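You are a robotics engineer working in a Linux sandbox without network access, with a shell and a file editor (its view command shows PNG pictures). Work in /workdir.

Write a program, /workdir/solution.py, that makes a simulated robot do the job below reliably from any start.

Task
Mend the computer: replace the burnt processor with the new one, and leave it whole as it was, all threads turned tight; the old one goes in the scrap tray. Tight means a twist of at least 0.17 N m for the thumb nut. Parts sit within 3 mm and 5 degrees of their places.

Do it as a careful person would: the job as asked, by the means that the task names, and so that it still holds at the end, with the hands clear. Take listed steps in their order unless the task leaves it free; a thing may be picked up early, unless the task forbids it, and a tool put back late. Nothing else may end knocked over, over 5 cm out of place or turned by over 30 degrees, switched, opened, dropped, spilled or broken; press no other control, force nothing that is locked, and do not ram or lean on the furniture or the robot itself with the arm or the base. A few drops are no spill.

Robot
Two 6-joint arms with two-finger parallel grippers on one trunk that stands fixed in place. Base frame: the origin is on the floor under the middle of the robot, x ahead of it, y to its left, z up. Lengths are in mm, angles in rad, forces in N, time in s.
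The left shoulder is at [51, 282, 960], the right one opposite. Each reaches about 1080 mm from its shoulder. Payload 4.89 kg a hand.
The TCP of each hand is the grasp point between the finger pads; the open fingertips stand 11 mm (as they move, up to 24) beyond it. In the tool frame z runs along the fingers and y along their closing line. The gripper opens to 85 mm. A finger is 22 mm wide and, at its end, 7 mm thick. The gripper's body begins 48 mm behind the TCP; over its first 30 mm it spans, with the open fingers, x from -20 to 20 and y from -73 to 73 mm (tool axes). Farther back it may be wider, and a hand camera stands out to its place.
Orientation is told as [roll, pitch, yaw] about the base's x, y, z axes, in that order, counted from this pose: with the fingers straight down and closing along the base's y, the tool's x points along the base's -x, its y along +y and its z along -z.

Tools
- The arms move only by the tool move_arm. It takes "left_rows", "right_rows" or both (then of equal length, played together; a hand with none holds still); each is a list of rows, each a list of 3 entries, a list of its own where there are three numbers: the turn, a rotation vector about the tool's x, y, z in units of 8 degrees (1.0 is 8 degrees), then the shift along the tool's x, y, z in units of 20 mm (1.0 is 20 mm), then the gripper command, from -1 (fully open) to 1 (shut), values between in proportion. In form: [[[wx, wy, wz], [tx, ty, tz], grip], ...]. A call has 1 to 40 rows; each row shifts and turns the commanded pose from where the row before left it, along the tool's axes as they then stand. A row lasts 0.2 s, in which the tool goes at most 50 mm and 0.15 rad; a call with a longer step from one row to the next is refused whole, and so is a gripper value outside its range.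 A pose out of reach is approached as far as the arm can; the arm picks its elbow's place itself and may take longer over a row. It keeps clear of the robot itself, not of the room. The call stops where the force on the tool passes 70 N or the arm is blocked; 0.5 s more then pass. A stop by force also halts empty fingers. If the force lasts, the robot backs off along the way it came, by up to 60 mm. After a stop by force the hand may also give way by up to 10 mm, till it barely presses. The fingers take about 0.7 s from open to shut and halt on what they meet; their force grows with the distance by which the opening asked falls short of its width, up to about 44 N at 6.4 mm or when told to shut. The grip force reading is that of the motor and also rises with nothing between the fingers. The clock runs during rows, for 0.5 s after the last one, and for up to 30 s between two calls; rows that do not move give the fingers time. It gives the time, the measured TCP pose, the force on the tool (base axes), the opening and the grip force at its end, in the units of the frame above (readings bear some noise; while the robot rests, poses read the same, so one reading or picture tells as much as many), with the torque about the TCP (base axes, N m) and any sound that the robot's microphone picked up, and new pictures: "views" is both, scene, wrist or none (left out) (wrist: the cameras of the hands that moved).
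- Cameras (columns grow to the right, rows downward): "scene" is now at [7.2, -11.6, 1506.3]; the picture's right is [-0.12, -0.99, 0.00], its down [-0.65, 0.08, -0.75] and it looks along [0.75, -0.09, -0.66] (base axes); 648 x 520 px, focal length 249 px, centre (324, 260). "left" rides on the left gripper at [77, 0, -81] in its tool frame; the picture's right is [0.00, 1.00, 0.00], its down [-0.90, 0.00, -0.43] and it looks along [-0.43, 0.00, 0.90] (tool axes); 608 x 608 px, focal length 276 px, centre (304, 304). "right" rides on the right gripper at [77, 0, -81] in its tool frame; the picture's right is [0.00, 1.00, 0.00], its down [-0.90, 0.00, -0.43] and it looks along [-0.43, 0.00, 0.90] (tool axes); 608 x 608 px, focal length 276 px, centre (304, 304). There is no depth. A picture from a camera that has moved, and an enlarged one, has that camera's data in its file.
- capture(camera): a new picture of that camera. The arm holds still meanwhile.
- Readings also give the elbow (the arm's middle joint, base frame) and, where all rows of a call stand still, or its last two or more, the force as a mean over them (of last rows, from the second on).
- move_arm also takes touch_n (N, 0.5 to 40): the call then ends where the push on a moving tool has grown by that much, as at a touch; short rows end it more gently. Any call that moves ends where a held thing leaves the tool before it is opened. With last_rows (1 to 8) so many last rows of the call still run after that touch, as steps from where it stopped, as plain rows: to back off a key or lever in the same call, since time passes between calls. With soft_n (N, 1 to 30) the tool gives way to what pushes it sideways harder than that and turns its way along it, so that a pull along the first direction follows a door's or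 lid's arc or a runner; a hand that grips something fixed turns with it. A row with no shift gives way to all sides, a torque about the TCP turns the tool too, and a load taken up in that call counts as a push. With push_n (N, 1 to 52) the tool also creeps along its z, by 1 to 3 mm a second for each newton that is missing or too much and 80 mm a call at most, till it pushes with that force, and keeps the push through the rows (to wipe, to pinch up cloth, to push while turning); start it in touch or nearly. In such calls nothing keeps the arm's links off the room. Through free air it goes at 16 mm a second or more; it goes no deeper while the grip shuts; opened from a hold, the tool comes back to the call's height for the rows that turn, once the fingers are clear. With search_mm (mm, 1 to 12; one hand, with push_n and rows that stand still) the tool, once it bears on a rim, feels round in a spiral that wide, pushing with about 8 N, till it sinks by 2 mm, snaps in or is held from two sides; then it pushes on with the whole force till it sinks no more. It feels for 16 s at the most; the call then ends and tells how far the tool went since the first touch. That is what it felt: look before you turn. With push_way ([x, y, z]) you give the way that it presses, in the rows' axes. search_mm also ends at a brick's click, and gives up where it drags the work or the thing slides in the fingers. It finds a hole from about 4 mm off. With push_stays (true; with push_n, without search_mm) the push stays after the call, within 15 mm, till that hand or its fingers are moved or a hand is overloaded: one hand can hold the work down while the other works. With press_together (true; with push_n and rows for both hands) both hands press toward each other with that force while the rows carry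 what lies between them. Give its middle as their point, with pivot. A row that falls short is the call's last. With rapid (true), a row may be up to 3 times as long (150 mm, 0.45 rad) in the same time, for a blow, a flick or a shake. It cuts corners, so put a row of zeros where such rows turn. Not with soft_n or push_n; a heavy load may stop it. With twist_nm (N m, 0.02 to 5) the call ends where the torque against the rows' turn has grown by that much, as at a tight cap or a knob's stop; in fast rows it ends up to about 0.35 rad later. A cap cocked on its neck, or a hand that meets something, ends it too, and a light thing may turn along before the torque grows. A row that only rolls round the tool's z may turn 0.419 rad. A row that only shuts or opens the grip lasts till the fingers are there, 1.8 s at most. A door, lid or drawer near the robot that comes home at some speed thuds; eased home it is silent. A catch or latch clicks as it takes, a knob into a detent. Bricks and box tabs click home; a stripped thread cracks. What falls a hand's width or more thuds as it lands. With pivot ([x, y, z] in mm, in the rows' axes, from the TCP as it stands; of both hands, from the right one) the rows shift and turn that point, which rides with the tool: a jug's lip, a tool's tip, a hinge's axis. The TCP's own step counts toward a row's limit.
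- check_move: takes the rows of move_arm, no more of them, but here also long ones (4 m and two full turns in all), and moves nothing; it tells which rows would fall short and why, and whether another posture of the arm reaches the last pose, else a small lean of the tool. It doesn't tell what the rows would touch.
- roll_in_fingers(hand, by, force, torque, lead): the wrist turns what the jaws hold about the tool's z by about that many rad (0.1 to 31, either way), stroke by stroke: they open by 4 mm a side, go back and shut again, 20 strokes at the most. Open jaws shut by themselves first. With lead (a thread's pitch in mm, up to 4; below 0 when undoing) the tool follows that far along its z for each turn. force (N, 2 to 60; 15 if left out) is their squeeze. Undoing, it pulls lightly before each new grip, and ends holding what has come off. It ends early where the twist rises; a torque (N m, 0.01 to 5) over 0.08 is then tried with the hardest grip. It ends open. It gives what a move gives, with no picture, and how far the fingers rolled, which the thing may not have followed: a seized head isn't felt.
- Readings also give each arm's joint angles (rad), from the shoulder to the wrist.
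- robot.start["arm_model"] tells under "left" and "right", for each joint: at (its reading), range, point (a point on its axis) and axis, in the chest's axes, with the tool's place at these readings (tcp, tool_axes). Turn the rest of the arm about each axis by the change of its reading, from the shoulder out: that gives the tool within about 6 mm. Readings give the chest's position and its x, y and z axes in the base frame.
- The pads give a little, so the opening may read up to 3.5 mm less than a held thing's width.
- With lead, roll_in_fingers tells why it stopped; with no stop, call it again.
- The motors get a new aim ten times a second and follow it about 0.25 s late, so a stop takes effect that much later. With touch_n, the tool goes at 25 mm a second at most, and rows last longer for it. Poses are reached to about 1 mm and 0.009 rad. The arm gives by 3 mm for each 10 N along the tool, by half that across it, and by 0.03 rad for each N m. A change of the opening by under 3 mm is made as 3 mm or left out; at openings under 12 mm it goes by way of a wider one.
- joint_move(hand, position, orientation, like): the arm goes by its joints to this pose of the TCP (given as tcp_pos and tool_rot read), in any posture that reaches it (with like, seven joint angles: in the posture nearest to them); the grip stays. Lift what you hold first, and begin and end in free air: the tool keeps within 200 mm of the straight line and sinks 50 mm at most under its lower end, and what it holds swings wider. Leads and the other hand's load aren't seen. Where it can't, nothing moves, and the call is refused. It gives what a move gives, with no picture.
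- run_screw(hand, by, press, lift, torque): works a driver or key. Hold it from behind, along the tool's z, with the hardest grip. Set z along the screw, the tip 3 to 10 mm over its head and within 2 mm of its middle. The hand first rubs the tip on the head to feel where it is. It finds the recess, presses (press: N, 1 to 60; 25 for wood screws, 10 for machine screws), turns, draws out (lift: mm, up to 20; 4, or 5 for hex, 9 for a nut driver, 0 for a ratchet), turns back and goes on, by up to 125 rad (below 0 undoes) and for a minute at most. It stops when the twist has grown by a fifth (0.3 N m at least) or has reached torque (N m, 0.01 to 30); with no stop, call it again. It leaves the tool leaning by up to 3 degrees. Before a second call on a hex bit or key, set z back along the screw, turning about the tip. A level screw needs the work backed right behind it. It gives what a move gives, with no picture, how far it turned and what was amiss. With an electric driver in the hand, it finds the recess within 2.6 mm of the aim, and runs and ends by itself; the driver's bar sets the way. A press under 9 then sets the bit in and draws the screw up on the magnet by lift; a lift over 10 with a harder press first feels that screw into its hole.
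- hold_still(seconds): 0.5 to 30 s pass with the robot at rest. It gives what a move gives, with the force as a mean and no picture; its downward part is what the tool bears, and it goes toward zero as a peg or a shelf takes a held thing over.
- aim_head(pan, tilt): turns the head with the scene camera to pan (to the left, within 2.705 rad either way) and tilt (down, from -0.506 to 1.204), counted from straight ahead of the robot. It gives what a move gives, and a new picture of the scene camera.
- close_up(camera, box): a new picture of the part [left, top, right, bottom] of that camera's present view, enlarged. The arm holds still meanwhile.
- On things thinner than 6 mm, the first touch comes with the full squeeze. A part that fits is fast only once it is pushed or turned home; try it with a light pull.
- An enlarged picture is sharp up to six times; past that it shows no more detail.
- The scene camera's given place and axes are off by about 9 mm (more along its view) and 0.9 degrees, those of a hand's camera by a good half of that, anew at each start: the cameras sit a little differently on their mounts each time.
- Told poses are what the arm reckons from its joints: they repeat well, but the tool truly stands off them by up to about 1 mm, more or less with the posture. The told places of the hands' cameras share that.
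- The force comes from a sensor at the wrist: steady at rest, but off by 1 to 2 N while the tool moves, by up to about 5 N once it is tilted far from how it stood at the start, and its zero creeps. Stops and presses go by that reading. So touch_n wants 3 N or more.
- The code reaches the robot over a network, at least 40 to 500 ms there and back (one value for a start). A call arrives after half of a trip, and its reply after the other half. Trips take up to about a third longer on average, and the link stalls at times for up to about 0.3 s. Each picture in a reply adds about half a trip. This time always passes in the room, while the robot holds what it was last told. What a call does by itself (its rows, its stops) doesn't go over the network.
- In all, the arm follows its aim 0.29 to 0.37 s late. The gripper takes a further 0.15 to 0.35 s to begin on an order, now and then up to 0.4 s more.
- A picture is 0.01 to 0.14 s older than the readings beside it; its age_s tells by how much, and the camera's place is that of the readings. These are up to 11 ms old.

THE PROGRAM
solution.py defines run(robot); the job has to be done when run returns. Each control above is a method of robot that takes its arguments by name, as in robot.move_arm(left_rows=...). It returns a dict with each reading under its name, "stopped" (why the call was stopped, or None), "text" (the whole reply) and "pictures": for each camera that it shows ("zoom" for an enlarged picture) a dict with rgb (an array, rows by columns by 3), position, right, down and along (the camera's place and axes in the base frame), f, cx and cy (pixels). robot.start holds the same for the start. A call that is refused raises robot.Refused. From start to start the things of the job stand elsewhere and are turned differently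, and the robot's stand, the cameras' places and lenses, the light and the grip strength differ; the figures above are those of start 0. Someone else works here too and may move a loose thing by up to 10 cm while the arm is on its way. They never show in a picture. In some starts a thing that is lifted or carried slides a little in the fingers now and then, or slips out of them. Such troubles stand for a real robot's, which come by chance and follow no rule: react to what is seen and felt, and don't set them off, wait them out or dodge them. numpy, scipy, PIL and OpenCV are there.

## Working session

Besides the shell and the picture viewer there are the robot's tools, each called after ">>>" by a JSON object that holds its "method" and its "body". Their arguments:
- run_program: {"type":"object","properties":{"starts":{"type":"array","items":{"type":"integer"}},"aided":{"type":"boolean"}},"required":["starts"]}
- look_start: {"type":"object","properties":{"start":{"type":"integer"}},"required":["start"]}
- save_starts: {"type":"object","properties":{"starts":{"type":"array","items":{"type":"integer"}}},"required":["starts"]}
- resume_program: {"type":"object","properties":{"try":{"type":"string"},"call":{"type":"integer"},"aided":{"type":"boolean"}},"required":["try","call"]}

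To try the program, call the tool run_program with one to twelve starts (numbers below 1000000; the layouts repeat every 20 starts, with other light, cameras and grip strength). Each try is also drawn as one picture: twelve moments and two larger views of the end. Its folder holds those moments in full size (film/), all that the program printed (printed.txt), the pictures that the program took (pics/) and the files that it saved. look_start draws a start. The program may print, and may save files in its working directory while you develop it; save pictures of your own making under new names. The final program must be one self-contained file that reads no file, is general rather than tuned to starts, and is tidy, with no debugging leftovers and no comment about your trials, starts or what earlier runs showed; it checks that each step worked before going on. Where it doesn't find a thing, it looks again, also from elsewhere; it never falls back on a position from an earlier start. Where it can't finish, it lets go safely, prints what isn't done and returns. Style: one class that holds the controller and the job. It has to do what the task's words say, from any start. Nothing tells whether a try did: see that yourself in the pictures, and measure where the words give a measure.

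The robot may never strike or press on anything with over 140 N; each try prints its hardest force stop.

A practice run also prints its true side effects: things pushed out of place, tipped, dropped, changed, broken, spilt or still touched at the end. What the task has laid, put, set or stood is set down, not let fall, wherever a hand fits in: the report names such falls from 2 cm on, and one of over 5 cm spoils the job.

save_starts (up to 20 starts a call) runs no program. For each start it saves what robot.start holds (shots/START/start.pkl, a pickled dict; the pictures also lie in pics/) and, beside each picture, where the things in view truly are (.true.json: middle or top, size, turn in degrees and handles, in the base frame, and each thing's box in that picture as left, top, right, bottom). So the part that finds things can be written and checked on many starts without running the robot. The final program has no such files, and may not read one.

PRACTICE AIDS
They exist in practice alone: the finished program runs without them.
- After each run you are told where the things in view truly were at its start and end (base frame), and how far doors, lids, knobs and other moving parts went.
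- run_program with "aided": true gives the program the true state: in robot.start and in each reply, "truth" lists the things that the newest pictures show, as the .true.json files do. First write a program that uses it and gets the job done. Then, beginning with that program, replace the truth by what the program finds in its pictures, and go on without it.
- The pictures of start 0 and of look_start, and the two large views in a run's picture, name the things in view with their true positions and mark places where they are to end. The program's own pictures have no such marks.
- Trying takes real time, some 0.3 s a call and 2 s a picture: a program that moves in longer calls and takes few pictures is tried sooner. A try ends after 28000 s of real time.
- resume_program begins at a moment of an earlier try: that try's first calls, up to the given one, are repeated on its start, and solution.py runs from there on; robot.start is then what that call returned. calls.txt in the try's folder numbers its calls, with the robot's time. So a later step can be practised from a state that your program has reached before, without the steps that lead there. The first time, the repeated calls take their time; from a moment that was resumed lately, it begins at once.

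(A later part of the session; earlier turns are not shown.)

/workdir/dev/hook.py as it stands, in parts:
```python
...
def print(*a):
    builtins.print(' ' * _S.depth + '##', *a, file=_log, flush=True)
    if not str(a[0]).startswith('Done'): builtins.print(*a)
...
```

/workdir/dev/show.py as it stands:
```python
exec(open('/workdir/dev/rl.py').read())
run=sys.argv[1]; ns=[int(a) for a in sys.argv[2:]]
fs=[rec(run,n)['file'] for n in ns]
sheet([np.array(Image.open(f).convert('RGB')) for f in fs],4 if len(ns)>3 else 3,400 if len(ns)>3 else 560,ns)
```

View /workdir/runs/011_start5/film.png

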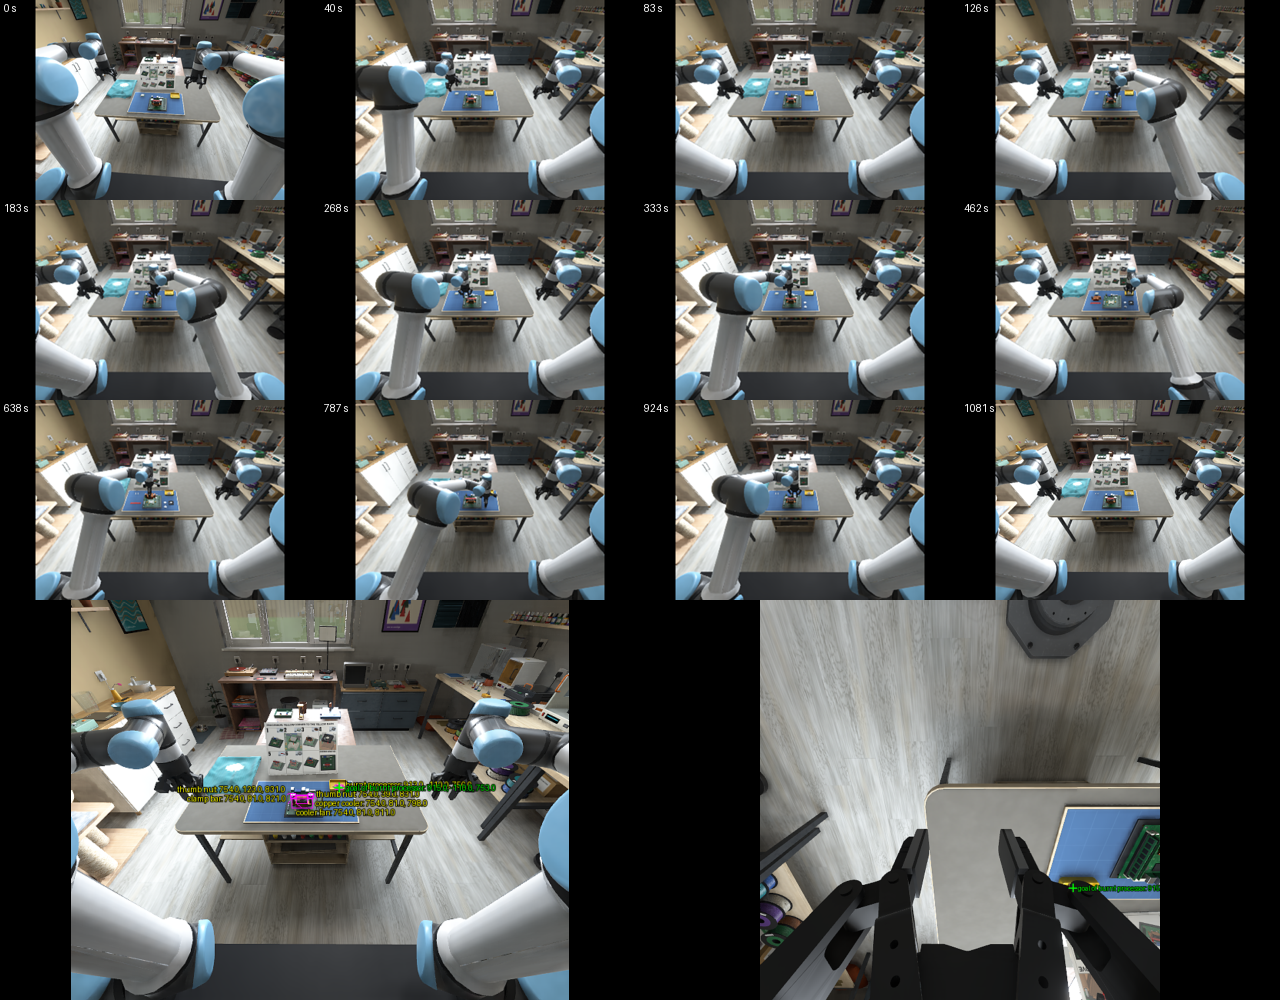

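```bash
cd /workdir && grep -v '^ *\.[0-9]' runs/011_start5/log.txt | cut -c1-190 | sed -n '330,640p' | grep -v 'close_up\|< locate\|< hover\|< pick\|> pick'
```

```text
  < check_hold True hold [1.9 0.0 -23.4 y-90.3 l-0.1,-0.1] at [102.1 -189.3 33.6 y-91.0 l0.0,-6.0]
  < refine ([100.2 -189.5 0.0 y-0.0 l0.0,0.0],0.64) (v256,v261)
 < confirm True [100.2 -189.5 0.0 y-0.0 l0.0,0.0]
 > touch_down [100.3 -189.4 6.0 y-90.0 l0.0,-5.7]
  < lower 2.36 at [95.9 -189.7 27.5 y-0.1 l0.1,-5.9] goal [96.1 -189.5 25.1 y0.3 l0.1,-5.6]
 < touch_down -1.64 
< into_tray None 
> locate burnt processor
 > inspect burnt processor [100.3 -189.6 4.4 y-90.4 l0.0,-6.0]
  < refine ([98.3 -189.5 3.9 y-90.0 l0.0,0.0],0.99) (v267)
 < inspect True [98.3 -189.5 3.9 y-90.0 l0.0,0.0]
> locate scrap tray
 > inspect scrap tray [100.2 -189.5 0.0 y-0.0 l0.0,0.0]
  < refine ([100.5 -189.9 0.0 y0.2 l0.0,0.0],1.00) (v269)
   < refine ([100.3 -189.5 0.0 y0.0 l0.0,0.0],0.87) (v269,v256)
  < confirm True [100.3 -189.5 0.0 y0.0 l0.0,0.0]
 < inspect True [100.3 -189.5 0.0 y0.0 l0.0,0.0]
## Done: scrap the burnt processor
> measure_seat
 > inspect socket [-61.0 0.5 0.0 y-0.0 l0.0,0.0]
  < refine ([-60.8 -0.2 0.0 y0.3 l0.0,0.0],0.97) (v271)
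 < inspect True [-60.8 -0.2 0.0 y0.3 l0.0,0.0]
 > inspect socket [-60.8 -0.2 0.0 y0.3 l0.0,0.0] 0
  < refine ([-61.8 0.3 0.0 y0.3 l0.0,0.0],0.94) (v274)
   < refine ([-61.4 1.3 1.5 y0.2 l2.9,0.7],0.59) (v274,v271)
  < confirm True [-61.4 1.3 1.5 y0.2 l2.9,0.7]
 < inspect True [-61.4 1.3 1.5 y0.2 l2.9,0.7]
 < yellow_corner (0,0.64) 
< measure_seat True [-61.4 1.3 0.0 y0.2 l0.0,0.0]
> locate new processor
 > inspect new processor [90.4 169.6 7.4 y0.1 l0.0,0.0]
  < refine ([90.4 169.9 8.0 y0.0 l0.0,0.0],1.00) (v276)
  < yellow_corner (0,0.58) 
   < refine ([90.4 169.8 7.6 y0.1 l0.0,0.0],1.00) (v276,v55)
  < confirm True [90.4 169.8 7.6 y0.1 l0.0,0.0]
 < inspect True [90.4 169.8 7.6 y0.1 l0.0,0.0]
< plan (left,[0.0 0.0 22.2 y90.0 l0.0,0.0]) 
 > grip new processor left [0.0 0.0 22.2 y90.0 l0.0,0.0] None
   < refine ([90.2 170.0 6.8 y-0.0 l0.0,0.0],0.90) (v276,v281)
  < confirm True [90.2 170.0 6.8 y-0.0 l0.0,0.0]
  < lower -0.07 at [90.6 170.0 28.9 y90.2 l0.1,0.1] goal [90.2 170.0 29.0 y90.0 l0.0,0.0]
 < grip True hold [0.1 0.0 -22.2 y-90.2 l-0.1,0.1]
> insert
 > hover [-61.4 1.3 24.0 y0.2 l0.0,0.0] 11.00
  < check_hold True hold [0.6 -0.1 -22.2 y-89.4 l-0.1,0.1] at [-61.2 2.9 34.4 y0.8 l0.1,0.3]
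 > touch_down [-61.4 1.3 24.0 y0.2 l0.0,0.0]
  < lower 6.61 at [-61.0 1.3 48.8 y89.5 l0.2,0.4] goal [-61.5 0.8 42.2 y89.5 l0.1,0.1]
 < touch_down 2.61 
< insert True 
> locate new processor
 > inspect new processor [-61.0 1.9 26.6 y0.1 l0.1,0.3]
  < refine ([-61.4 0.3 24.0 y0.4 l0.0,0.0],0.97) (v299)
  < yellow_corner (0,0.59) 
   < refine ([-61.5 0.2 24.0 y0.5 l0.0,0.0],0.79) (v299,v296)
  < confirm True [-61.5 0.2 24.0 y0.5 l0.0,0.0]
 < inspect True [-61.5 0.2 24.0 y0.5 l0.0,0.0]
## Done: fit the new processor
> locate cooler
 > inspect cooler [5.2 160.5 0.5 y-0.4 l0.3,-0.0]
  < refine ([5.6 159.2 0.7 y-0.2 l-1.1,0.7],0.91) (v301)
 < inspect True [5.6 159.2 0.7 y-0.2 l-1.1,0.7]
< plan (left,[0.0 0.0 30.9 y90.0 l0.0,0.0]) 
 > grip cooler left [0.0 0.0 30.9 y90.0 l0.0,0.0] None
   < refine ([6.0 159.9 0.0 y-0.1 l0.0,0.0],0.51) (v301,v306)
  < confirm True [6.0 159.9 0.0 y-0.1 l0.0,0.0]
  < lower -0.54 at [6.0 159.5 30.4 y89.9 l-0.1,0.3] goal [6.0 159.9 30.9 y89.9 l0.0,0.0]
 < grip True hold [0.3 0.0 -30.7 y-90.1 l-0.3,-0.1]
> insert
 > hover [-61.4 1.3 30.0 y0.2 l0.0,0.0] 62.00
  < check_hold True hold [0.9 -0.1 -30.7 y-89.8 l-0.3,-0.1] at [-60.7 2.4 91.5 y0.1 l0.2,-0.2]
 > touch_down [-61.4 1.3 30.0 y0.2 l0.0,0.0]
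  < lower 4.08 at [-61.3 0.1 60.7 y89.9 l0.1,0.1] goal [-61.3 0.4 56.7 y90.0 l-0.1,0.3]
 < touch_down 0.08 
< insert True 
> locate cooler
 > inspect cooler [-61.3 1.0 30.1 y0.1 l0.1,-0.2]
  < refine ([-62.7 -1.1 32.8 y-0.0 l-3.8,2.7],0.89) (v322)
   < refine ([-61.7 -0.6 32.3 y0.1 l-2.9,0.8],0.68) (v322,v319)
  < confirm True [-61.7 -0.6 32.3 y0.1 l-2.9,0.8]
 < inspect True [-61.7 -0.6 32.3 y0.1 l-2.9,0.8]
< plan (left,[0.0 0.0 30.9 y90.0 l0.0,0.0]) 
 > grip cooler left [0.0 0.0 30.9 y90.0 l0.0,0.0] None
   < refine ([-61.1 0.9 30.0 y0.1 l0.0,0.0],0.82) (v322,v326)
  < confirm True [-61.1 0.9 30.0 y0.1 l0.0,0.0]
  < lower -1.06 at [-61.2 1.4 59.8 y89.9 l0.1,-0.4] goal [-61.1 0.9 60.9 y90.1 l0.0,0.0]
 < grip True hold [-0.6 0.0 -29.9 y-89.8 l0.3,0.1]
> insert
 > hover [-61.4 1.3 30.0 y0.2 l0.0,0.0] 62.00
  < check_hold True hold [-0.4 0.2 -29.9 y-89.7 l0.3,0.1] at [-61.3 0.7 92.5 y0.3 l-0.0,-0.0]
 > touch_down [-61.4 1.3 30.0 y0.2 l0.0,0.0]
  < lower 4.30 at [-61.3 1.6 60.2 y89.9 l0.1,-0.3] goal [-61.4 1.7 55.9 y89.9 l0.1,-0.3]
 < touch_down 0.30 
< insert True 
> follow_board
 > locate mainboard
  > inspect mainboard [-61.0 0.5 0.0 y-0.0 l0.0,0.0]
   < refine ([-61.7 0.2 0.0 y0.3 l0.0,0.0],0.91) (v342)
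    < refine ([-61.3 0.4 0.0 y0.1 l0.0,0.0],0.91) (v342,v35)
   < confirm True [-61.3 0.4 0.0 y0.1 l0.0,0.0]
  < inspect True [-61.3 0.4 0.0 y0.1 l0.0,0.0]
< follow_board None 
> locate cooler
 > inspect cooler [-61.3 1.2 30.3 y0.3 l-0.0,-0.0]
  < refine ([-61.6 0.1 31.1 y0.2 l-1.5,1.4],0.79) (v344)
   < refine ([-62.1 0.5 30.9 y0.2 l-0.5,1.5],0.78) (v344,v339)
  < confirm True [-62.1 0.5 30.9 y0.2 l-0.5,1.5]
 < inspect True [-62.1 0.5 30.9 y0.2 l-0.5,1.5]
< plan (left,[0.0 0.0 30.9 y90.0 l0.0,0.0]) 
 > grip cooler left [0.0 0.0 30.9 y90.0 l0.0,0.0] None
   < refine ([-62.5 0.6 31.1 y0.2 l-0.4,2.2],0.79) (v344,v348)
  < confirm True [-62.5 0.6 31.1 y0.2 l-0.4,2.2]
  < lower -0.75 at [-61.9 0.9 61.2 y90.0 l-0.9,2.3] goal [-61.3 0.8 62.0 y90.2 l-0.4,2.2]
 < grip True hold [0.1 0.0 -30.2 y-89.8 l-0.1,-0.5]
> insert
 > hover [-61.4 1.3 30.0 y0.2 l0.0,0.0] 62.00
  < check_hold True hold [0.8 -0.8 -31.2 y-89.7 l-2.4,-1.0] at [-60.1 1.5 91.0 y0.2 l0.8,-2.5]
 > touch_down [-61.4 1.3 30.0 y0.2 l0.0,0.0]
  < lower 4.16 at [-60.7 -0.3 61.3 y89.9 l-1.0,2.2] goal [-60.8 1.1 57.2 y89.9 l-1.0,2.4]
 < touch_down 0.16 
< insert True 
> locate cooler
 > inspect cooler [-61.1 -0.1 30.2 y0.2 l-0.0,-0.2]
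  < refine ([-61.7 -1.3 31.2 y0.2 l-1.5,1.3],0.82) (v364)
   < refine ([-62.1 -0.7 30.9 y0.2 l-0.4,1.7],0.84) (v364,v361)
  < confirm True [-62.1 -0.7 30.9 y0.2 l-0.4,1.7]
 < inspect True [-62.1 -0.7 30.9 y0.2 l-0.4,1.7]
< plan (left,[0.0 0.0 30.9 y90.0 l0.0,0.0]) 
 > grip cooler left [0.0 0.0 30.9 y90.0 l0.0,0.0] None
   < refine ([-63.3 -0.9 31.5 y0.2 l-0.8,3.3],0.78) (v364,v368)
  < confirm True [-63.3 -0.9 31.5 y0.2 l-0.8,3.3]
  < lower -0.10 at [-62.9 0.3 62.2 y90.2 l-0.5,3.2] goal [-61.5 -0.5 62.3 y90.2 l-0.8,3.3]
 < grip True hold [-1.0 0.0 -31.1 y-90.0 l0.3,0.1]
> insert
 > hover [-61.4 1.3 30.0 y0.2 l0.0,0.0] 62.00
  < check_hold True hold [-1.1 -1.8 -31.4 y-90.0 l-4.1,0.1] at [-59.3 1.2 92.3 y-0.3 l-0.1,-4.3]
  < check_hold True hold [-1.1 -1.9 -31.4 y-90.0 l-4.1,0.1] at [-61.7 2.0 91.5 y0.2 l0.0,0.4]
 > touch_down [-61.4 1.3 30.0 y0.2 l0.0,0.0]
  < lower 59.54 at [-60.9 2.8 117.0 y90.0 l-0.3,4.6] goal [-61.0 2.4 57.5 y90.2 l0.1,4.1]
 < touch_down 55.54 
 > hover [-61.4 1.3 30.0 y0.2 l0.0,0.0] 62.00
  < check_hold True hold [0.1 -0.9 -32.5 y-89.9 l-2.5,-0.5] at [-62.4 2.5 90.7 y0.1 l1.1,1.5]
 > touch_down [-61.4 1.3 30.0 y0.2 l0.0,0.0]
  < lower 4.11 at [-61.3 1.1 62.6 y89.8 l-0.2,2.5] goal [-60.8 1.6 58.5 y90.1 l-0.5,2.5]
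 < touch_down 0.11 
< insert True 
> locate cooler
 > inspect cooler [-61.9 1.0 30.1 y-0.2 l0.3,0.0]
  < refine ([-63.5 -1.2 33.1 y-0.2 l-3.6,2.9],0.88) (v400)
   < refine ([-62.2 -1.0 32.3 y-0.1 l-3.2,0.6],0.70) (v400,v397)
  < confirm True [-62.2 -1.0 32.3 y-0.1 l-3.2,0.6]
 < inspect True [-62.2 -1.0 32.3 y-0.1 l-3.2,0.6]
< plan (left,[0.0 0.0 30.9 y90.0 l0.0,0.0]) 
 > grip cooler left [0.0 0.0 30.9 y90.0 l0.0,0.0] None
   < refine ([-63.1 0.8 30.9 y-0.0 l0.2,2.1],0.75) (v400,v404)
  < confirm True [-63.1 0.8 30.9 y-0.0 l0.2,2.1]
  < lower -0.03 at [-61.8 0.6 61.7 y90.3 l0.4,2.1] goal [-62.0 0.7 61.8 y90.0 l0.2,2.1]
 < grip True hold [-0.1 0.0 -31.0 y-90.4 l0.0,0.3]
> insert
 > hover [-61.4 1.3 30.0 y0.2 l0.0,0.0] 62.00
  < check_hold True hold [-0.3 0.5 -31.0 y-90.4 l0.0,0.3] at [-61.7 2.0 92.0 y-0.1 l0.1,-0.1]
 > touch_down [-61.4 1.3 30.0 y0.2 l0.0,0.0]
  < lower 58.66 at [-61.8 1.2 115.6 y90.9 l-0.2,0.0] goal [-60.9 1.5 57.0 y90.6 l0.3,-0.0]
 < touch_down 54.66 
 > hover [-61.4 1.3 30.0 y0.2 l0.0,0.0] 62.00
  < check_hold True hold [0.2 -0.5 -31.6 y-90.3 l-1.6,0.0] at [-59.9 1.7 92.0 y0.1 l0.3,-1.6]
 > touch_down [-61.4 1.3 30.0 y0.2 l0.0,0.0]
  < lower 19.02 at [-61.1 0.8 76.6 y90.5 l0.2,1.8] goal [-61.0 1.2 57.6 y90.4 l0.0,1.6]
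 < touch_down 15.02 
 > hover [-61.4 1.3 30.0 y0.2 l0.0,0.0] 62.00
  < check_hold True hold [0.1 -0.5 -31.6 y-90.1 l-1.6,0.0] at [-60.7 1.4 91.6 y0.4 l0.1,-0.2]
 > touch_down [-60.4 1.3 30.0 y0.2 l0.0,0.0]
  < lower 58.52 at [-59.8 0.9 116.1 y90.3 l0.0,2.0] goal [-60.0 1.2 57.6 y90.3 l0.0,1.6]
 < touch_down 54.52 
 > hover [-61.4 1.3 30.0 y0.2 l0.0,0.0] 62.00
  < check_hold True hold [0.1 -0.5 -31.6 y-90.0 l-1.6,0.0] at [-60.7 1.4 91.8 y0.5 l0.1,-0.2]
 > touch_down [-61.4 2.3 30.0 y0.2 l0.0,0.0]
  < lower 58.72 at [-60.3 2.3 116.3 y90.5 l0.2,1.8] goal [-61.1 2.2 57.6 y90.2 l0.0,1.6]
 < touch_down 54.72 
 > hover [-61.4 1.3 30.0 y0.2 l0.0,0.0] 62.00
  < check_hold True hold [0.1 -0.6 -31.6 y-90.0 l-1.6,0.0] at [-60.7 1.4 92.0 y0.5 l0.1,0.2]
 > touch_down [-62.4 1.3 30.0 y0.2 l0.0,0.0]
  < lower 4.32 at [-60.8 0.8 61.9 y90.3 l0.0,1.9] goal [-62.1 1.2 57.6 y90.1 l0.0,1.6]
 < touch_down 0.32 
< insert True 
> follow_board
 > locate mainboard
  > inspect mainboard [-61.0 0.5 0.0 y-0.0 l0.0,0.0]
   < refine ([-61.7 0.5 0.0 y0.2 l0.0,0.0],0.92) (v456)
    < refine ([-61.7 0.4 0.0 y0.3 l0.0,0.0],0.91) (v456,v342)
   < confirm True [-61.7 0.4 0.0 y0.3 l0.0,0.0]
  < inspect True [-61.7 0.4 0.0 y0.3 l0.0,0.0]
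< follow_board None 
> locate cooler
 > inspect cooler [-61.3 0.9 30.3 y0.4 l0.0,0.3]
  < refine ([-62.1 -0.1 31.0 y0.3 l-1.6,1.3],0.80) (v458)
   < refine ([-61.4 0.8 30.0 y0.3 l0.0,0.0],0.77) (v458,v453)
  < confirm True [-61.4 0.8 30.0 y0.3 l0.0,0.0]
 < inspect True [-61.4 0.8 30.0 y0.3 l0.0,0.0]
## Done: put back the cooler
> locate fan
 > inspect fan [-55.3 -200.4 -1.0 y0.1 l-0.2,0.2]
  < refine ([-54.5 -200.3 0.0 y0.3 l0.0,0.0],1.00) (v460)
 < inspect True [-54.5 -200.3 0.0 y0.3 l0.0,0.0]
< plan (left,[0.0 0.0 27.3 y90.0 l0.0,0.0]) 
 > grip fan left [0.0 0.0 27.3 y90.0 l0.0,0.0] None
   < refine ([-54.5 -200.1 -1.3 y0.3 l0.0,0.0],0.99) (v460,v464)
  < confirm True [-54.5 -200.1 -1.3 y0.3 l0.0,0.0]
  < lower 0.15 at [-54.6 -200.2 26.1 y90.5 l0.2,0.3] goal [-54.5 -200.1 26.0 y90.3 l0.0,0.0]
 < grip True hold [-0.1 0.0 -27.7 y-90.0 l-0.4,0.3]
> insert
 > hover [-61.4 1.3 55.6 y0.2 l0.0,0.0] 12.00
  < check_hold True hold [0.0 -0.1 -27.7 y-89.8 l-0.4,0.3] at [-61.8 1.5 67.9 y0.5 l-0.3,-0.2]
 > touch_down [-61.4 1.3 55.6 y0.2 l0.0,0.0]
  < lower 3.56 at [-62.1 0.7 82.8 y90.3 l0.1,0.1] goal [-61.3 1.2 79.3 y90.0 l0.3,0.4]
 < touch_down -0.44 
< insert True 
> locate fan
 > inspect fan [-62.0 0.7 55.2 y0.5 l-0.2,-0.2]
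  < refine ([-61.5 0.0 55.6 y0.4 l0.0,0.0],0.94) (v481)
   < refine ([-62.0 0.4 55.6 y0.4 l0.0,0.0],0.66) (v481,v478)
  < confirm True [-62.0 0.4 55.6 y0.4 l0.0,0.0]
 < inspect True [-62.0 0.4 55.6 y0.4 l0.0,0.0]
## Done: put back the fan
> locate clamp bar
 > inspect clamp bar [-55.3 159.0 0.6 y-0.0 l-0.1,-0.1]
```

```bash
cd /workdir && awk '/put back the clamp bar/{f=1} f' runs/011_start5/log.txt | cut -c1-200 | sed -n '1,125p' | grep -v 'close_up\|< locate\|< hover\|< pick\|> pick'
```

```text
## Done: put back the clamp bar
> locate first nut
 > inspect first nut [-114.7 -139.9 -1.1 y0.0 l0.1,-0.1]
  .505 t785 l n6  p[700.9, -12.9, 871.7] r[0.005, -0.002, 1.569] F[0.5, -0.2, 0.2] Tz0.0 o26.0 
  < refine ([-114.7 -139.9 0.0 y0.0 l0.0,0.0],0.95) (v506)
 < inspect True [-114.7 -139.9 0.0 y0.0 l0.0,0.0]
< plan (left,[0.0 0.0 29.0 y90.0 l0.0,0.0]) 
 > grip first nut left [0.0 0.0 29.0 y90.0 l0.0,0.0] None
  .507 t787 l n3  p[701.3, -61.8, 806.4] r[-0.004, 0.0, 1.578] F[0.3, -0.3, 0.6] Tz0.0 o36.0 
  .508 t788 l n1 {'touch_n': 6} p[701.4, -61.6, 803.5] r[-0.004, 0.002, 1.578] F[0.0, 0.3, 0.5] Tz0.0 o36.0 
  .509 t789 l n1  p[701.4, -60.3, 803.6] r[-0.004, 0.002, 1.578] F[0.2, 0.1, 0.5] Tz0.0 o36.0 
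  .510 t790 l n1  p[701.5, -61.5, 799.8] r[0.005, 0.002, 1.569] F[-0.1, -0.6, 0.9] Tz0.0 o36.0 
   < refine ([-115.1 -140.1 0.0 y0.0 l0.0,0.0],0.66) (v506,v511)
  < confirm True [-115.1 -140.1 0.0 y0.0 l0.0,0.0]
  .512 t791 l n1  p[700.4, -61.6, 796.7] r[0.005, 0.002, 1.569] F[-0.1, -0.5, 0.4] Tz0.0 o36.0 
   .513 t793 l n7 {'touch_n': 4.0} p[700.9, -61.5, 778.8] r[0.005, 0.002, 1.569] F[0.3, -0.3, 0.7] Tz0.01 o36.0 
  < lower 0.05 at [-115.2 -140.3 29.0 y89.7 l-0.1,0.3] goal [-115.1 -140.1 29.0 y90.0 l0.0,0.0]
  .514 t795 l n1  p[700.9, -61.5, 778.7] r[0.005, 0.002, 1.569] F[0.1, -0.1, 0.5] Tz0.01 o24.8 
 < grip True hold [0.2 0.0 -28.9 y-89.6 l-0.3,-0.1]
 .515 t796 l n2 {'touch_n': 18} p[700.8, -61.4, 785.1] r[0.005, 0.002, 1.569] F[0.2, -0.1, 0.0] Tz-0.01 o24.8 
> insert
 > hover [-61.7 43.2 74.8 y57.5 l0.2,0.2] 17.50
  .516 t797 l n2  p[700.8, -61.4, 823.6] r[0.005, 0.002, 1.569] F[0.3, -0.3, -0.2] Tz-0.01 o24.8 
  .517 t799 l n8  p[754.2, 122.0, 875.7] r[0.006, -0.005, 2.569] F[0.1, -0.2, 0.6] Tz-0.01 o24.8 
  .518 t800 l n1  p[754.2, 121.9, 874.7] r[0.003, -0.005, 2.578] F[-0.3, -0.3, 0.6] Tz0.0 o24.8 
  .519 t801 l n1  p[754.2, 121.8, 870.3] r[0.004, -0.006, 2.567] F[-0.4, -0.3, 0.6] Tz0.0 o24.8 
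  < check_hold True hold [0.1 0.1 -28.9 y-89.6 l-0.3,-0.1] at [-61.4 42.8 91.8 y57.2 l0.3,0.3]
 > touch_down [-61.7 43.2 74.8 y57.5 l0.2,0.2]
  .521 t802 l n1  p[754.3, 123.0, 868.4] r[0.004, -0.006, 2.569] F[-0.4, -0.1, 0.8] Tz0.02 o24.8 
   .522 t804 l n8 {'touch_n': 4.5} p[753.7, 121.8, 860.6] r[0.005, -0.006, 2.567] F[-0.9, -1.8, -0.1] Tz0.01 o24.8 row 6 (left hand): the force on the tool changed by as much as was asked; the c
   .523 t806 l n5 {'touch_n': 4.5} p[753.8, 121.7, 859.0] r[0.005, -0.006, 2.569] F[0.0, -0.5, 2.5] Tz0.02 o24.8 row 4 (left hand): the force on the tool changed by as much as was asked; the c
  < lower 9.65 at [-61.5 42.6 109.4 y146.9 l0.0,0.5] goal [-61.4 43.2 99.7 y147.2 l-0.1,0.3]
 < touch_down 5.65 
< insert True 
> run_down
 .524 t807 l n1  p[753.8, 121.8, 859.0] r[0.005, -0.004, 2.567] F[-0.4, -2.8, 2.6] Tz0.01 o24.8 
 .525 t810 l n14 {'twist_nm': 0.1} p[753.7, 121.6, 858.0] r[0.002, -0.007, -3.036] F[0.9, -3.4, 1.4] Tz0.04 o24.8 
 .526 t812 l n4 {'touch_n': 6} p[753.7, 121.6, 858.0] r[0.002, -0.007, -3.038] F[0.3, -0.5, 0.5] Tz0.0 o24.8 row 4 (left hand): the force on the tool changed by as much as was asked; the c
 .527 t813 l n1  p[753.7, 121.7, 858.0] r[0.002, -0.007, -3.03] F[0.7, -3.2, 0.1] Tz-0.02 o24.8 
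 .528 t814 l n1  p[753.7, 122.8, 858.1] r[0.002, -0.007, -3.03] F[-0.1, -0.3, 0.6] Tz0.01 o34.8 
 .529 t815 l n1  p[753.7, 122.8, 858.0] r[0.002, -0.007, -3.03] F[-0.2, -0.2, 0.8] Tz0.01 o34.8 
 .530 t819 l n14  p[753.8, 122.3, 857.7] r[0.01, -0.005, 2.574] F[-0.2, -0.2, -0.1] Tz0.0 o34.8 
 .531 t820 l n1  p[753.5, 121.8, 857.6] r[0.011, -0.005, 2.571] F[-1.1, -1.9, 0.3] Tz0.0 o24.8 
 .532 t825 l n14 {'twist_nm': 0.1} p[753.6, 121.7, 856.9] r[0.0, -0.005, -3.032] F[0.5, -2.8, 0.5] Tz0.02 o24.8 
 .533 t826 l n1  p[753.6, 121.7, 856.9] r[0.0, -0.005, -3.033] F[0.4, -0.4, 0.4] Tz0.0 o34.8 
 .534 t827 l n1  p[753.4, 122.7, 856.9] r[0.0, -0.005, -3.032] F[-0.1, -0.2, 0.5] Tz0.01 o34.8 
 .535 t831 l n14  p[753.9, 122.4, 857.4] r[0.005, 0.0, 2.573] F[-0.2, -0.3, 0.3] Tz0.0 o34.8 
 .536 t832 l n1  p[753.7, 121.7, 857.3] r[0.007, 0.0, 2.569] F[-1.4, -2.2, 0.7] Tz0.0 o24.8 
 .537 t836 l n14 {'twist_nm': 0.1} p[753.7, 121.9, 856.5] r[0.0, -0.009, -3.035] F[0.9, -3.2, 0.4] Tz0.02 o24.8 
 .538 t837 l n1  p[753.6, 121.8, 857.6] r[0.002, -0.009, -3.026] F[-0.1, 0.3, 0.6] Tz-0.01 o34.8 
 .539 t838 l n1  p[753.8, 121.8, 856.5] r[0.002, -0.009, -3.026] F[0.1, 0.4, 1.1] Tz0.0 o34.8 
 .540 t841 l n14  p[753.8, 122.0, 856.0] r[0.005, 0.0, 2.576] F[-0.1, -0.2, 0.2] Tz0.01 o34.8 
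 .541 t843 l n1  p[753.6, 121.7, 856.0] r[0.005, 0.0, 2.575] F[-0.2, -0.5, 0.7] Tz0.01 o24.8 
 .542 t847 l n14 {'twist_nm': 0.1} p[753.5, 122.1, 854.9] r[0.002, -0.009, -3.033] F[0.7, -3.1, 0.4] Tz0.02 o24.8 
 .543 t848 l n1  p[753.8, 122.0, 856.3] r[0.004, -0.009, -3.033] F[0.1, 0.1, 0.6] Tz0.0 o34.8 
 .544 t849 l n1  p[753.6, 122.0, 855.0] r[0.002, -0.009, -3.033] F[-0.1, -0.3, 0.3] Tz0.0 o34.8 
 .545 t852 l n14  p[753.2, 122.4, 855.1] r[0.007, 0.0, 2.575] F[0.1, 0.0, 0.1] Tz0.0 o34.8 
 .546 t854 l n1  p[753.2, 122.2, 855.3] r[0.007, 0.0, 2.575] F[-0.3, -0.6, 0.5] Tz0.01 o24.8 
 .547 t858 l n14 {'twist_nm': 0.1} p[753.3, 122.0, 854.4] r[0.002, -0.007, -3.032] F[0.2, -2.4, 0.5] Tz0.04 o24.8 
 .548 t859 l n1  p[753.1, 122.9, 855.5] r[0.002, -0.007, -3.032] F[0.3, 0.0, 0.1] Tz0.0 o34.8 
 .549 t860 l n1  p[753.3, 122.6, 854.3] r[0.002, -0.007, -3.032] F[0.3, -0.1, 0.4] Tz0.0 o34.8 
 .550 t864 l n14  p[753.6, 122.2, 854.5] r[0.005, -0.005, 2.574] F[-0.3, -0.1, 0.3] Tz0.0 o34.8 
 .551 t865 l n1  p[753.3, 121.8, 854.6] r[0.005, -0.005, 2.571] F[-0.8, -1.6, 0.5] Tz0.0 o24.8 
 .552 t870 l n14 {'twist_nm': 0.1} p[753.6, 122.0, 853.6] r[0.0, -0.002, -3.033] F[0.2, -3.4, 0.5] Tz-0.03 o24.5 
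 .553 t872 l n1  p[753.0, 121.8, 854.5] r[0.007, -0.004, -3.033] F[0.2, 0.0, 0.6] Tz0.0 o34.5 
 .554 t873 l n1  p[753.3, 122.0, 853.7] r[0.007, -0.004, -3.033] F[0.2, -0.2, 0.5] Tz0.01 o34.5 
 .555 t877 l n14  p[753.8, 122.5, 853.7] r[0.005, 0.002, 2.572] F[0.2, -0.4, 0.6] Tz0.0 o34.5 
 .556 t878 l n1  p[753.5, 121.9, 853.7] r[0.007, 0.002, 2.569] F[-0.1, -2.5, 0.5] Tz-0.01 o24.5 
 .557 t881 l n14 {'twist_nm': 0.1} p[753.5, 122.3, 852.8] r[-0.001, -0.009, -2.023] F[-1.0, 0.4, 0.3] Tz-0.06 o23.5 row 14 (left hand): the torque grew by the amount asked; the commanded pose is 
 .558 t882 l n1  p[753.5, 122.3, 852.8] r[-0.003, -0.007, -2.002] F[0.2, -0.1, 0.3] Tz0.01 o34.8 
< run_down None 
> locate first nut
 > inspect first nut [-61.9 43.1 74.3 y-116.2 l-0.4,0.3]
  .560 t884 l n2  p[753.3, 122.2, 874.5] r[-0.003, -0.007, -2.002] F[0.6, -0.1, 0.2] Tz0.0 o34.8 
  .561 t887 l n12  p[797.3, 100.8, 947.7] r[0.0, 0.003, -0.437] F[-0.1, 0.4, 0.6] Tz0.0 o34.8 
  < refine ([-62.1 42.7 74.8 y-116.2 l0.0,0.0],0.95) (v562)
   < refine ([-61.8 43.2 74.8 y-116.2 l0.0,0.0],0.60) (v562,v559)
  < confirm True [-61.8 43.2 74.8 y-116.2 l0.0,0.0]
 < inspect True [-61.8 43.2 74.8 y-116.2 l0.0,0.0]
## Done: put back the first nut
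> locate second nut
 > inspect second nut [-55.0 -140.1 -0.2 y-0.2 l-0.1,0.1]
  .563 t891 l n15  p[761.4, -12.0, 873.5] r[0.0, -0.005, 1.574] F[-0.2, -0.1, 0.7] Tz0.0 o34.8 
  < refine ([-56.5 -139.5 0.0 y-0.2 l0.0,0.0],0.97) (v564)
 < inspect True [-56.5 -139.5 0.0 y-0.2 l0.0,0.0]
< plan (left,[0.0 0.0 29.0 y90.0 l0.0,0.0]) 
 > grip second nut left [0.0 0.0 29.0 y90.0 l0.0,0.0] None
  .565 t893 l n4  p[760.0, -61.4, 803.6] r[-0.003, 0.002, 1.572] F[0.4, 0.0, 0.5] Tz0.0 o34.8 
  .566 t894 l n1  p[759.4, -59.6, 803.1] r[-0.005, 0.002, 1.572] F[0.4, 0.1, 0.6] Tz0.0 o34.8 
  .567 t895 l n1  p[759.7, -60.7, 800.0] r[0.003, 0.004, 1.573] F[0.2, -0.2, 0.4] Tz0.01 o34.8 
   < refine ([-56.7 -139.7 0.0 y-0.2 l0.0,0.0],0.91) (v564,v568)
  < confirm True [-56.7 -139.7 0.0 y-0.2 l0.0,0.0]
  .569 t896 l n1  p[759.6, -60.7, 796.2] r[0.003, 0.002, 1.573] F[-0.1, 0.1, 0.6] Tz0.0 o34.8 
   .570 t898 l n7 {'touch_n': 4.0} p[759.4, -60.8, 779.2] r[0.003, 0.002, 1.573] F[0.3, 0.0, 0.4] Tz0.01 o34.8 
  < lower 0.43 at [-56.7 -139.8 29.4 y89.9 l-0.1,0.2] goal [-56.7 -139.7 29.0 y89.8 l0.0,0.0]
  .571 t900 l n1  p[759.4, -60.8, 779.0] r[0.003, 0.002, 1.573] F[0.1, 0.3, 0.7] Tz0.01 o24.8 
 < grip True hold [0.2 0.0 -29.2 y-90.1 l-0.2,-0.1]
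 .572 t901 l n2 {'touch_n': 18} p[759.4, -60.9, 784.8] r[0.003, 0.004, 1.573] F[0.2, 0.2, 0.3] Tz-0.01 o24.8 
> insert
 > hover [-61.4 -40.7 74.8 y51.1 l0.1,0.1] 17.50
  .573 t902 l n2  p[759.1, -61.0, 824.4] r[0.005, 0.002, 1.573] F[-0.1, 0.2, -0.1] Tz-0.01 o24.8 
  .574 t904 l n7  p[754.7, 37.6, 875.9] r[0.005, -0.007, 2.466] F[0.3, -0.2, -0.2] Tz0.0 o24.8 
  .575 t905 l n1  p[754.8, 38.7, 875.0] r[0.005, 0.004, 2.466] F[0.3, 0.4, 0.2] Tz-0.01 o24.8 
  .576 t906 l n1  p[755.1, 37.7, 872.2] r[-0.002, -0.002, 2.466] F[0.4, -0.2, -0.2] Tz0.0 o24.8 
  < check_hold True hold [-0.1 0.1 -29.2 y-90.0 l-0.2,-0.1] at [-60.5 -41.4 93.3 y51.0 l0.4,-0.0]
 > touch_down [-61.4 -40.7 74.8 y51.1 l0.1,0.1]
  .578 t907 l n1  p[753.9, 38.4, 868.8] r[-0.002, -0.002, 2.466] F[-0.2, -0.1, 0.5] Tz0.01 o24.8 
   .579 t909 l n8 {'touch_n': 4.5} p[754.2, 37.8, 861.2] r[0.002, -0.002, 2.467] F[-1.3, -1.2, -0.2] Tz-0.02 o24.8 row 5 (left hand): the force on the tool changed by as much as was asked; the c
```

```bash
cd /workdir && for r in 0 1 4 5; do grep -B1 '< grip' runs/011_start$r/log.txt | grep -o ' o[0-9.]* \|grip [TF]' | tr '\n' ' '; echo; done; grep -h '^ *\.[0-9]' runs/011_start5/log.txt | grep -v "changed\|grew" | python3 -c "
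import sys,re,json,numpy as np
P=np.array([json.loads(re.search(r' p(\[.*?\])',l)[1]) for l in sys.stdin])
for k in range(3): print(np.histogram(P[:,k]%1,10,(-.05,.95))[0])
"
```

```text
 o24.9  grip T  o24.9  grip T  o16.0  grip T  o50.1  grip T  o56.0  grip T  o40.0  grip T  o36.4  grip T  o50.7  grip F  o50.7  grip F  o50.7  grip F  o50.7  grip F  o50.7  grip F  o36.4  grip T  o50.7  grip F  o50.7  grip F 
 o24.7  grip T  o24.7  grip T  o26.8  grip F  o16.1  grip T  o49.9  grip T  o55.9  grip T  o40.0  grip T grip F grip F grip F grip F grip F grip F grip F grip F grip F 
 o24.8  grip T  o24.8  grip T  o26.8  grip F  o16.0  grip T  o50.0  grip T  o56.0  grip T  o40.0  grip T grip F  o40.0  grip T  o50.8  grip F  o50.8  grip F  o50.8  grip F  o50.8  grip F  o50.8  grip F  o50.8  grip F grip F 
 o24.8  grip T  o24.8  grip T  o26.8  grip F  o16.0  grip T  o50.0  grip T  o56.0  grip T  o40.0  grip T  o40.0  grip T  o56.0  grip T  o56.0  grip T  o56.5  grip T  o56.5  grip T  o56.5  grip T  o50.0  grip T  o16.0  grip T  o24.8  grip T  o24.8  grip T  o24.8  grip T  o24.8  grip T  o24.5  grip T 
[48 42 55 51 43 57 59 65 70 43]
[60 78 57 64 54 45 38 27 52 58]
[60 38 50 44 51 45 76 80 43 46]
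```

```bash
cd /workdir && for r in 1 4 5; do grep -A14 -m1 '> grip clamp' runs/011_start$r/log.txt | cut -c1-200 | tail -9; done; python3 dev/show.py 011_start5 174 281 296 249
```

```text
   < refine ([-60.2 0.0 70.5 y0.0 l2.4,0.9],0.88) (v161,v166)
  < confirm True [-60.2 0.0 70.5 y0.0 l2.4,0.9]TRUE[-60.4 0.0 69..75 y0 t0]
  .167 t339 r n1  p[755.4, -21.6, 855.3] r[-0.014, 0.049, -1.569] F[-0.2, -0.2, 0.1] Tz0.0 o26.8 
   .168 t342 r n5 {'touch_n': 4.0} p[755.5, -21.7, 845.5] r[-0.014, 0.051, -1.569] F[-0.4, -0.5, 0.2] Tz0.0 o26.8 
  < lower 0.47 at [-59.6 -1.7 97.1 y-89.7 l2.9,0.8] goal [-59.7 -1.1 96.6 y-90.0 l2.4,0.9]
  .169 t344 r n1  p[755.6, -21.6, 847.7] r[-0.014, 0.049, -1.569] F[-0.2, -0.5, 0.6] Tz0.0 o0.0 row 1 (right hand): the held thing left the tool; the commanded pose is now the
  .170 t346 r n1  p[755.7, -21.6, 847.7] r[-0.014, 0.049, -1.569] F[0.1, -0.3, -0.1] Tz0.02 o26.8 
 < grip False 
< pick False 
  < confirm True [-59.7 -0.4 71.0 y0.1 l-2.7,1.1]
  .168 t323 l n1  p[806.2, 30.5, 857.9] r[0.021, 0.049, 1.569] F[0.3, -0.7, -0.1] Tz0.0 o27.2 
   .169 t325 l n5 {'touch_n': 4.0} p[805.9, 30.1, 846.3] r[0.021, 0.051, 1.569] F[-0.2, -0.4, 0.1] Tz0.01 o27.2 
  < lower 0.45 at [-59.0 0.4 97.6 y89.9 l-2.9,1.2] goal [-59.2 0.9 97.1 y90.1 l-2.7,1.1]
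  .170 t327 l n1  p[805.9, 30.0, 847.4] r[0.021, 0.049, 1.569] F[-0.5, -0.5, 3.3] Tz-0.02 o0.0 
  .171 t328 l n1  p[806.1, 30.0, 846.2] r[0.021, 0.049, 1.569] F[0.5, -0.6, 0.4] Tz-0.01 o26.8 
 < grip False 
< pick False 
> locate clamp bar
   < refine ([-60.6 0.6 68.8 y0.1 l0.0,0.0],0.88) (v169,v174)
  < confirm True [-60.6 0.6 68.8 y0.1 l0.0,0.0]
  .175 t335 l n1  p[755.0, 80.1, 856.4] r[0.005, -0.005, 1.576] F[0.6, -0.1, 0.6] Tz0.01 o27.2 
   .176 t337 l n5 {'touch_n': 4.0} p[754.8, 80.2, 845.0] r[0.003, -0.005, 1.576] F[0.3, 0.4, 0.4] Tz0.01 o27.2 
  < lower 0.37 at [-60.7 1.1 95.3 y90.1 l0.3,0.2] goal [-60.6 0.6 95.0 y90.1 l0.0,0.0]
  .177 t338 l n1  p[755.4, 80.4, 846.9] r[0.002, -0.004, 1.576] F[0.7, 0.7, 4.7] Tz0.02 o0.0 
  .178 t340 l n1  p[755.3, 80.4, 846.9] r[0.005, -0.005, 1.576] F[0.0, 0.0, 0.3] Tz0.0 o26.8 
 < grip False 
< pick False 
```

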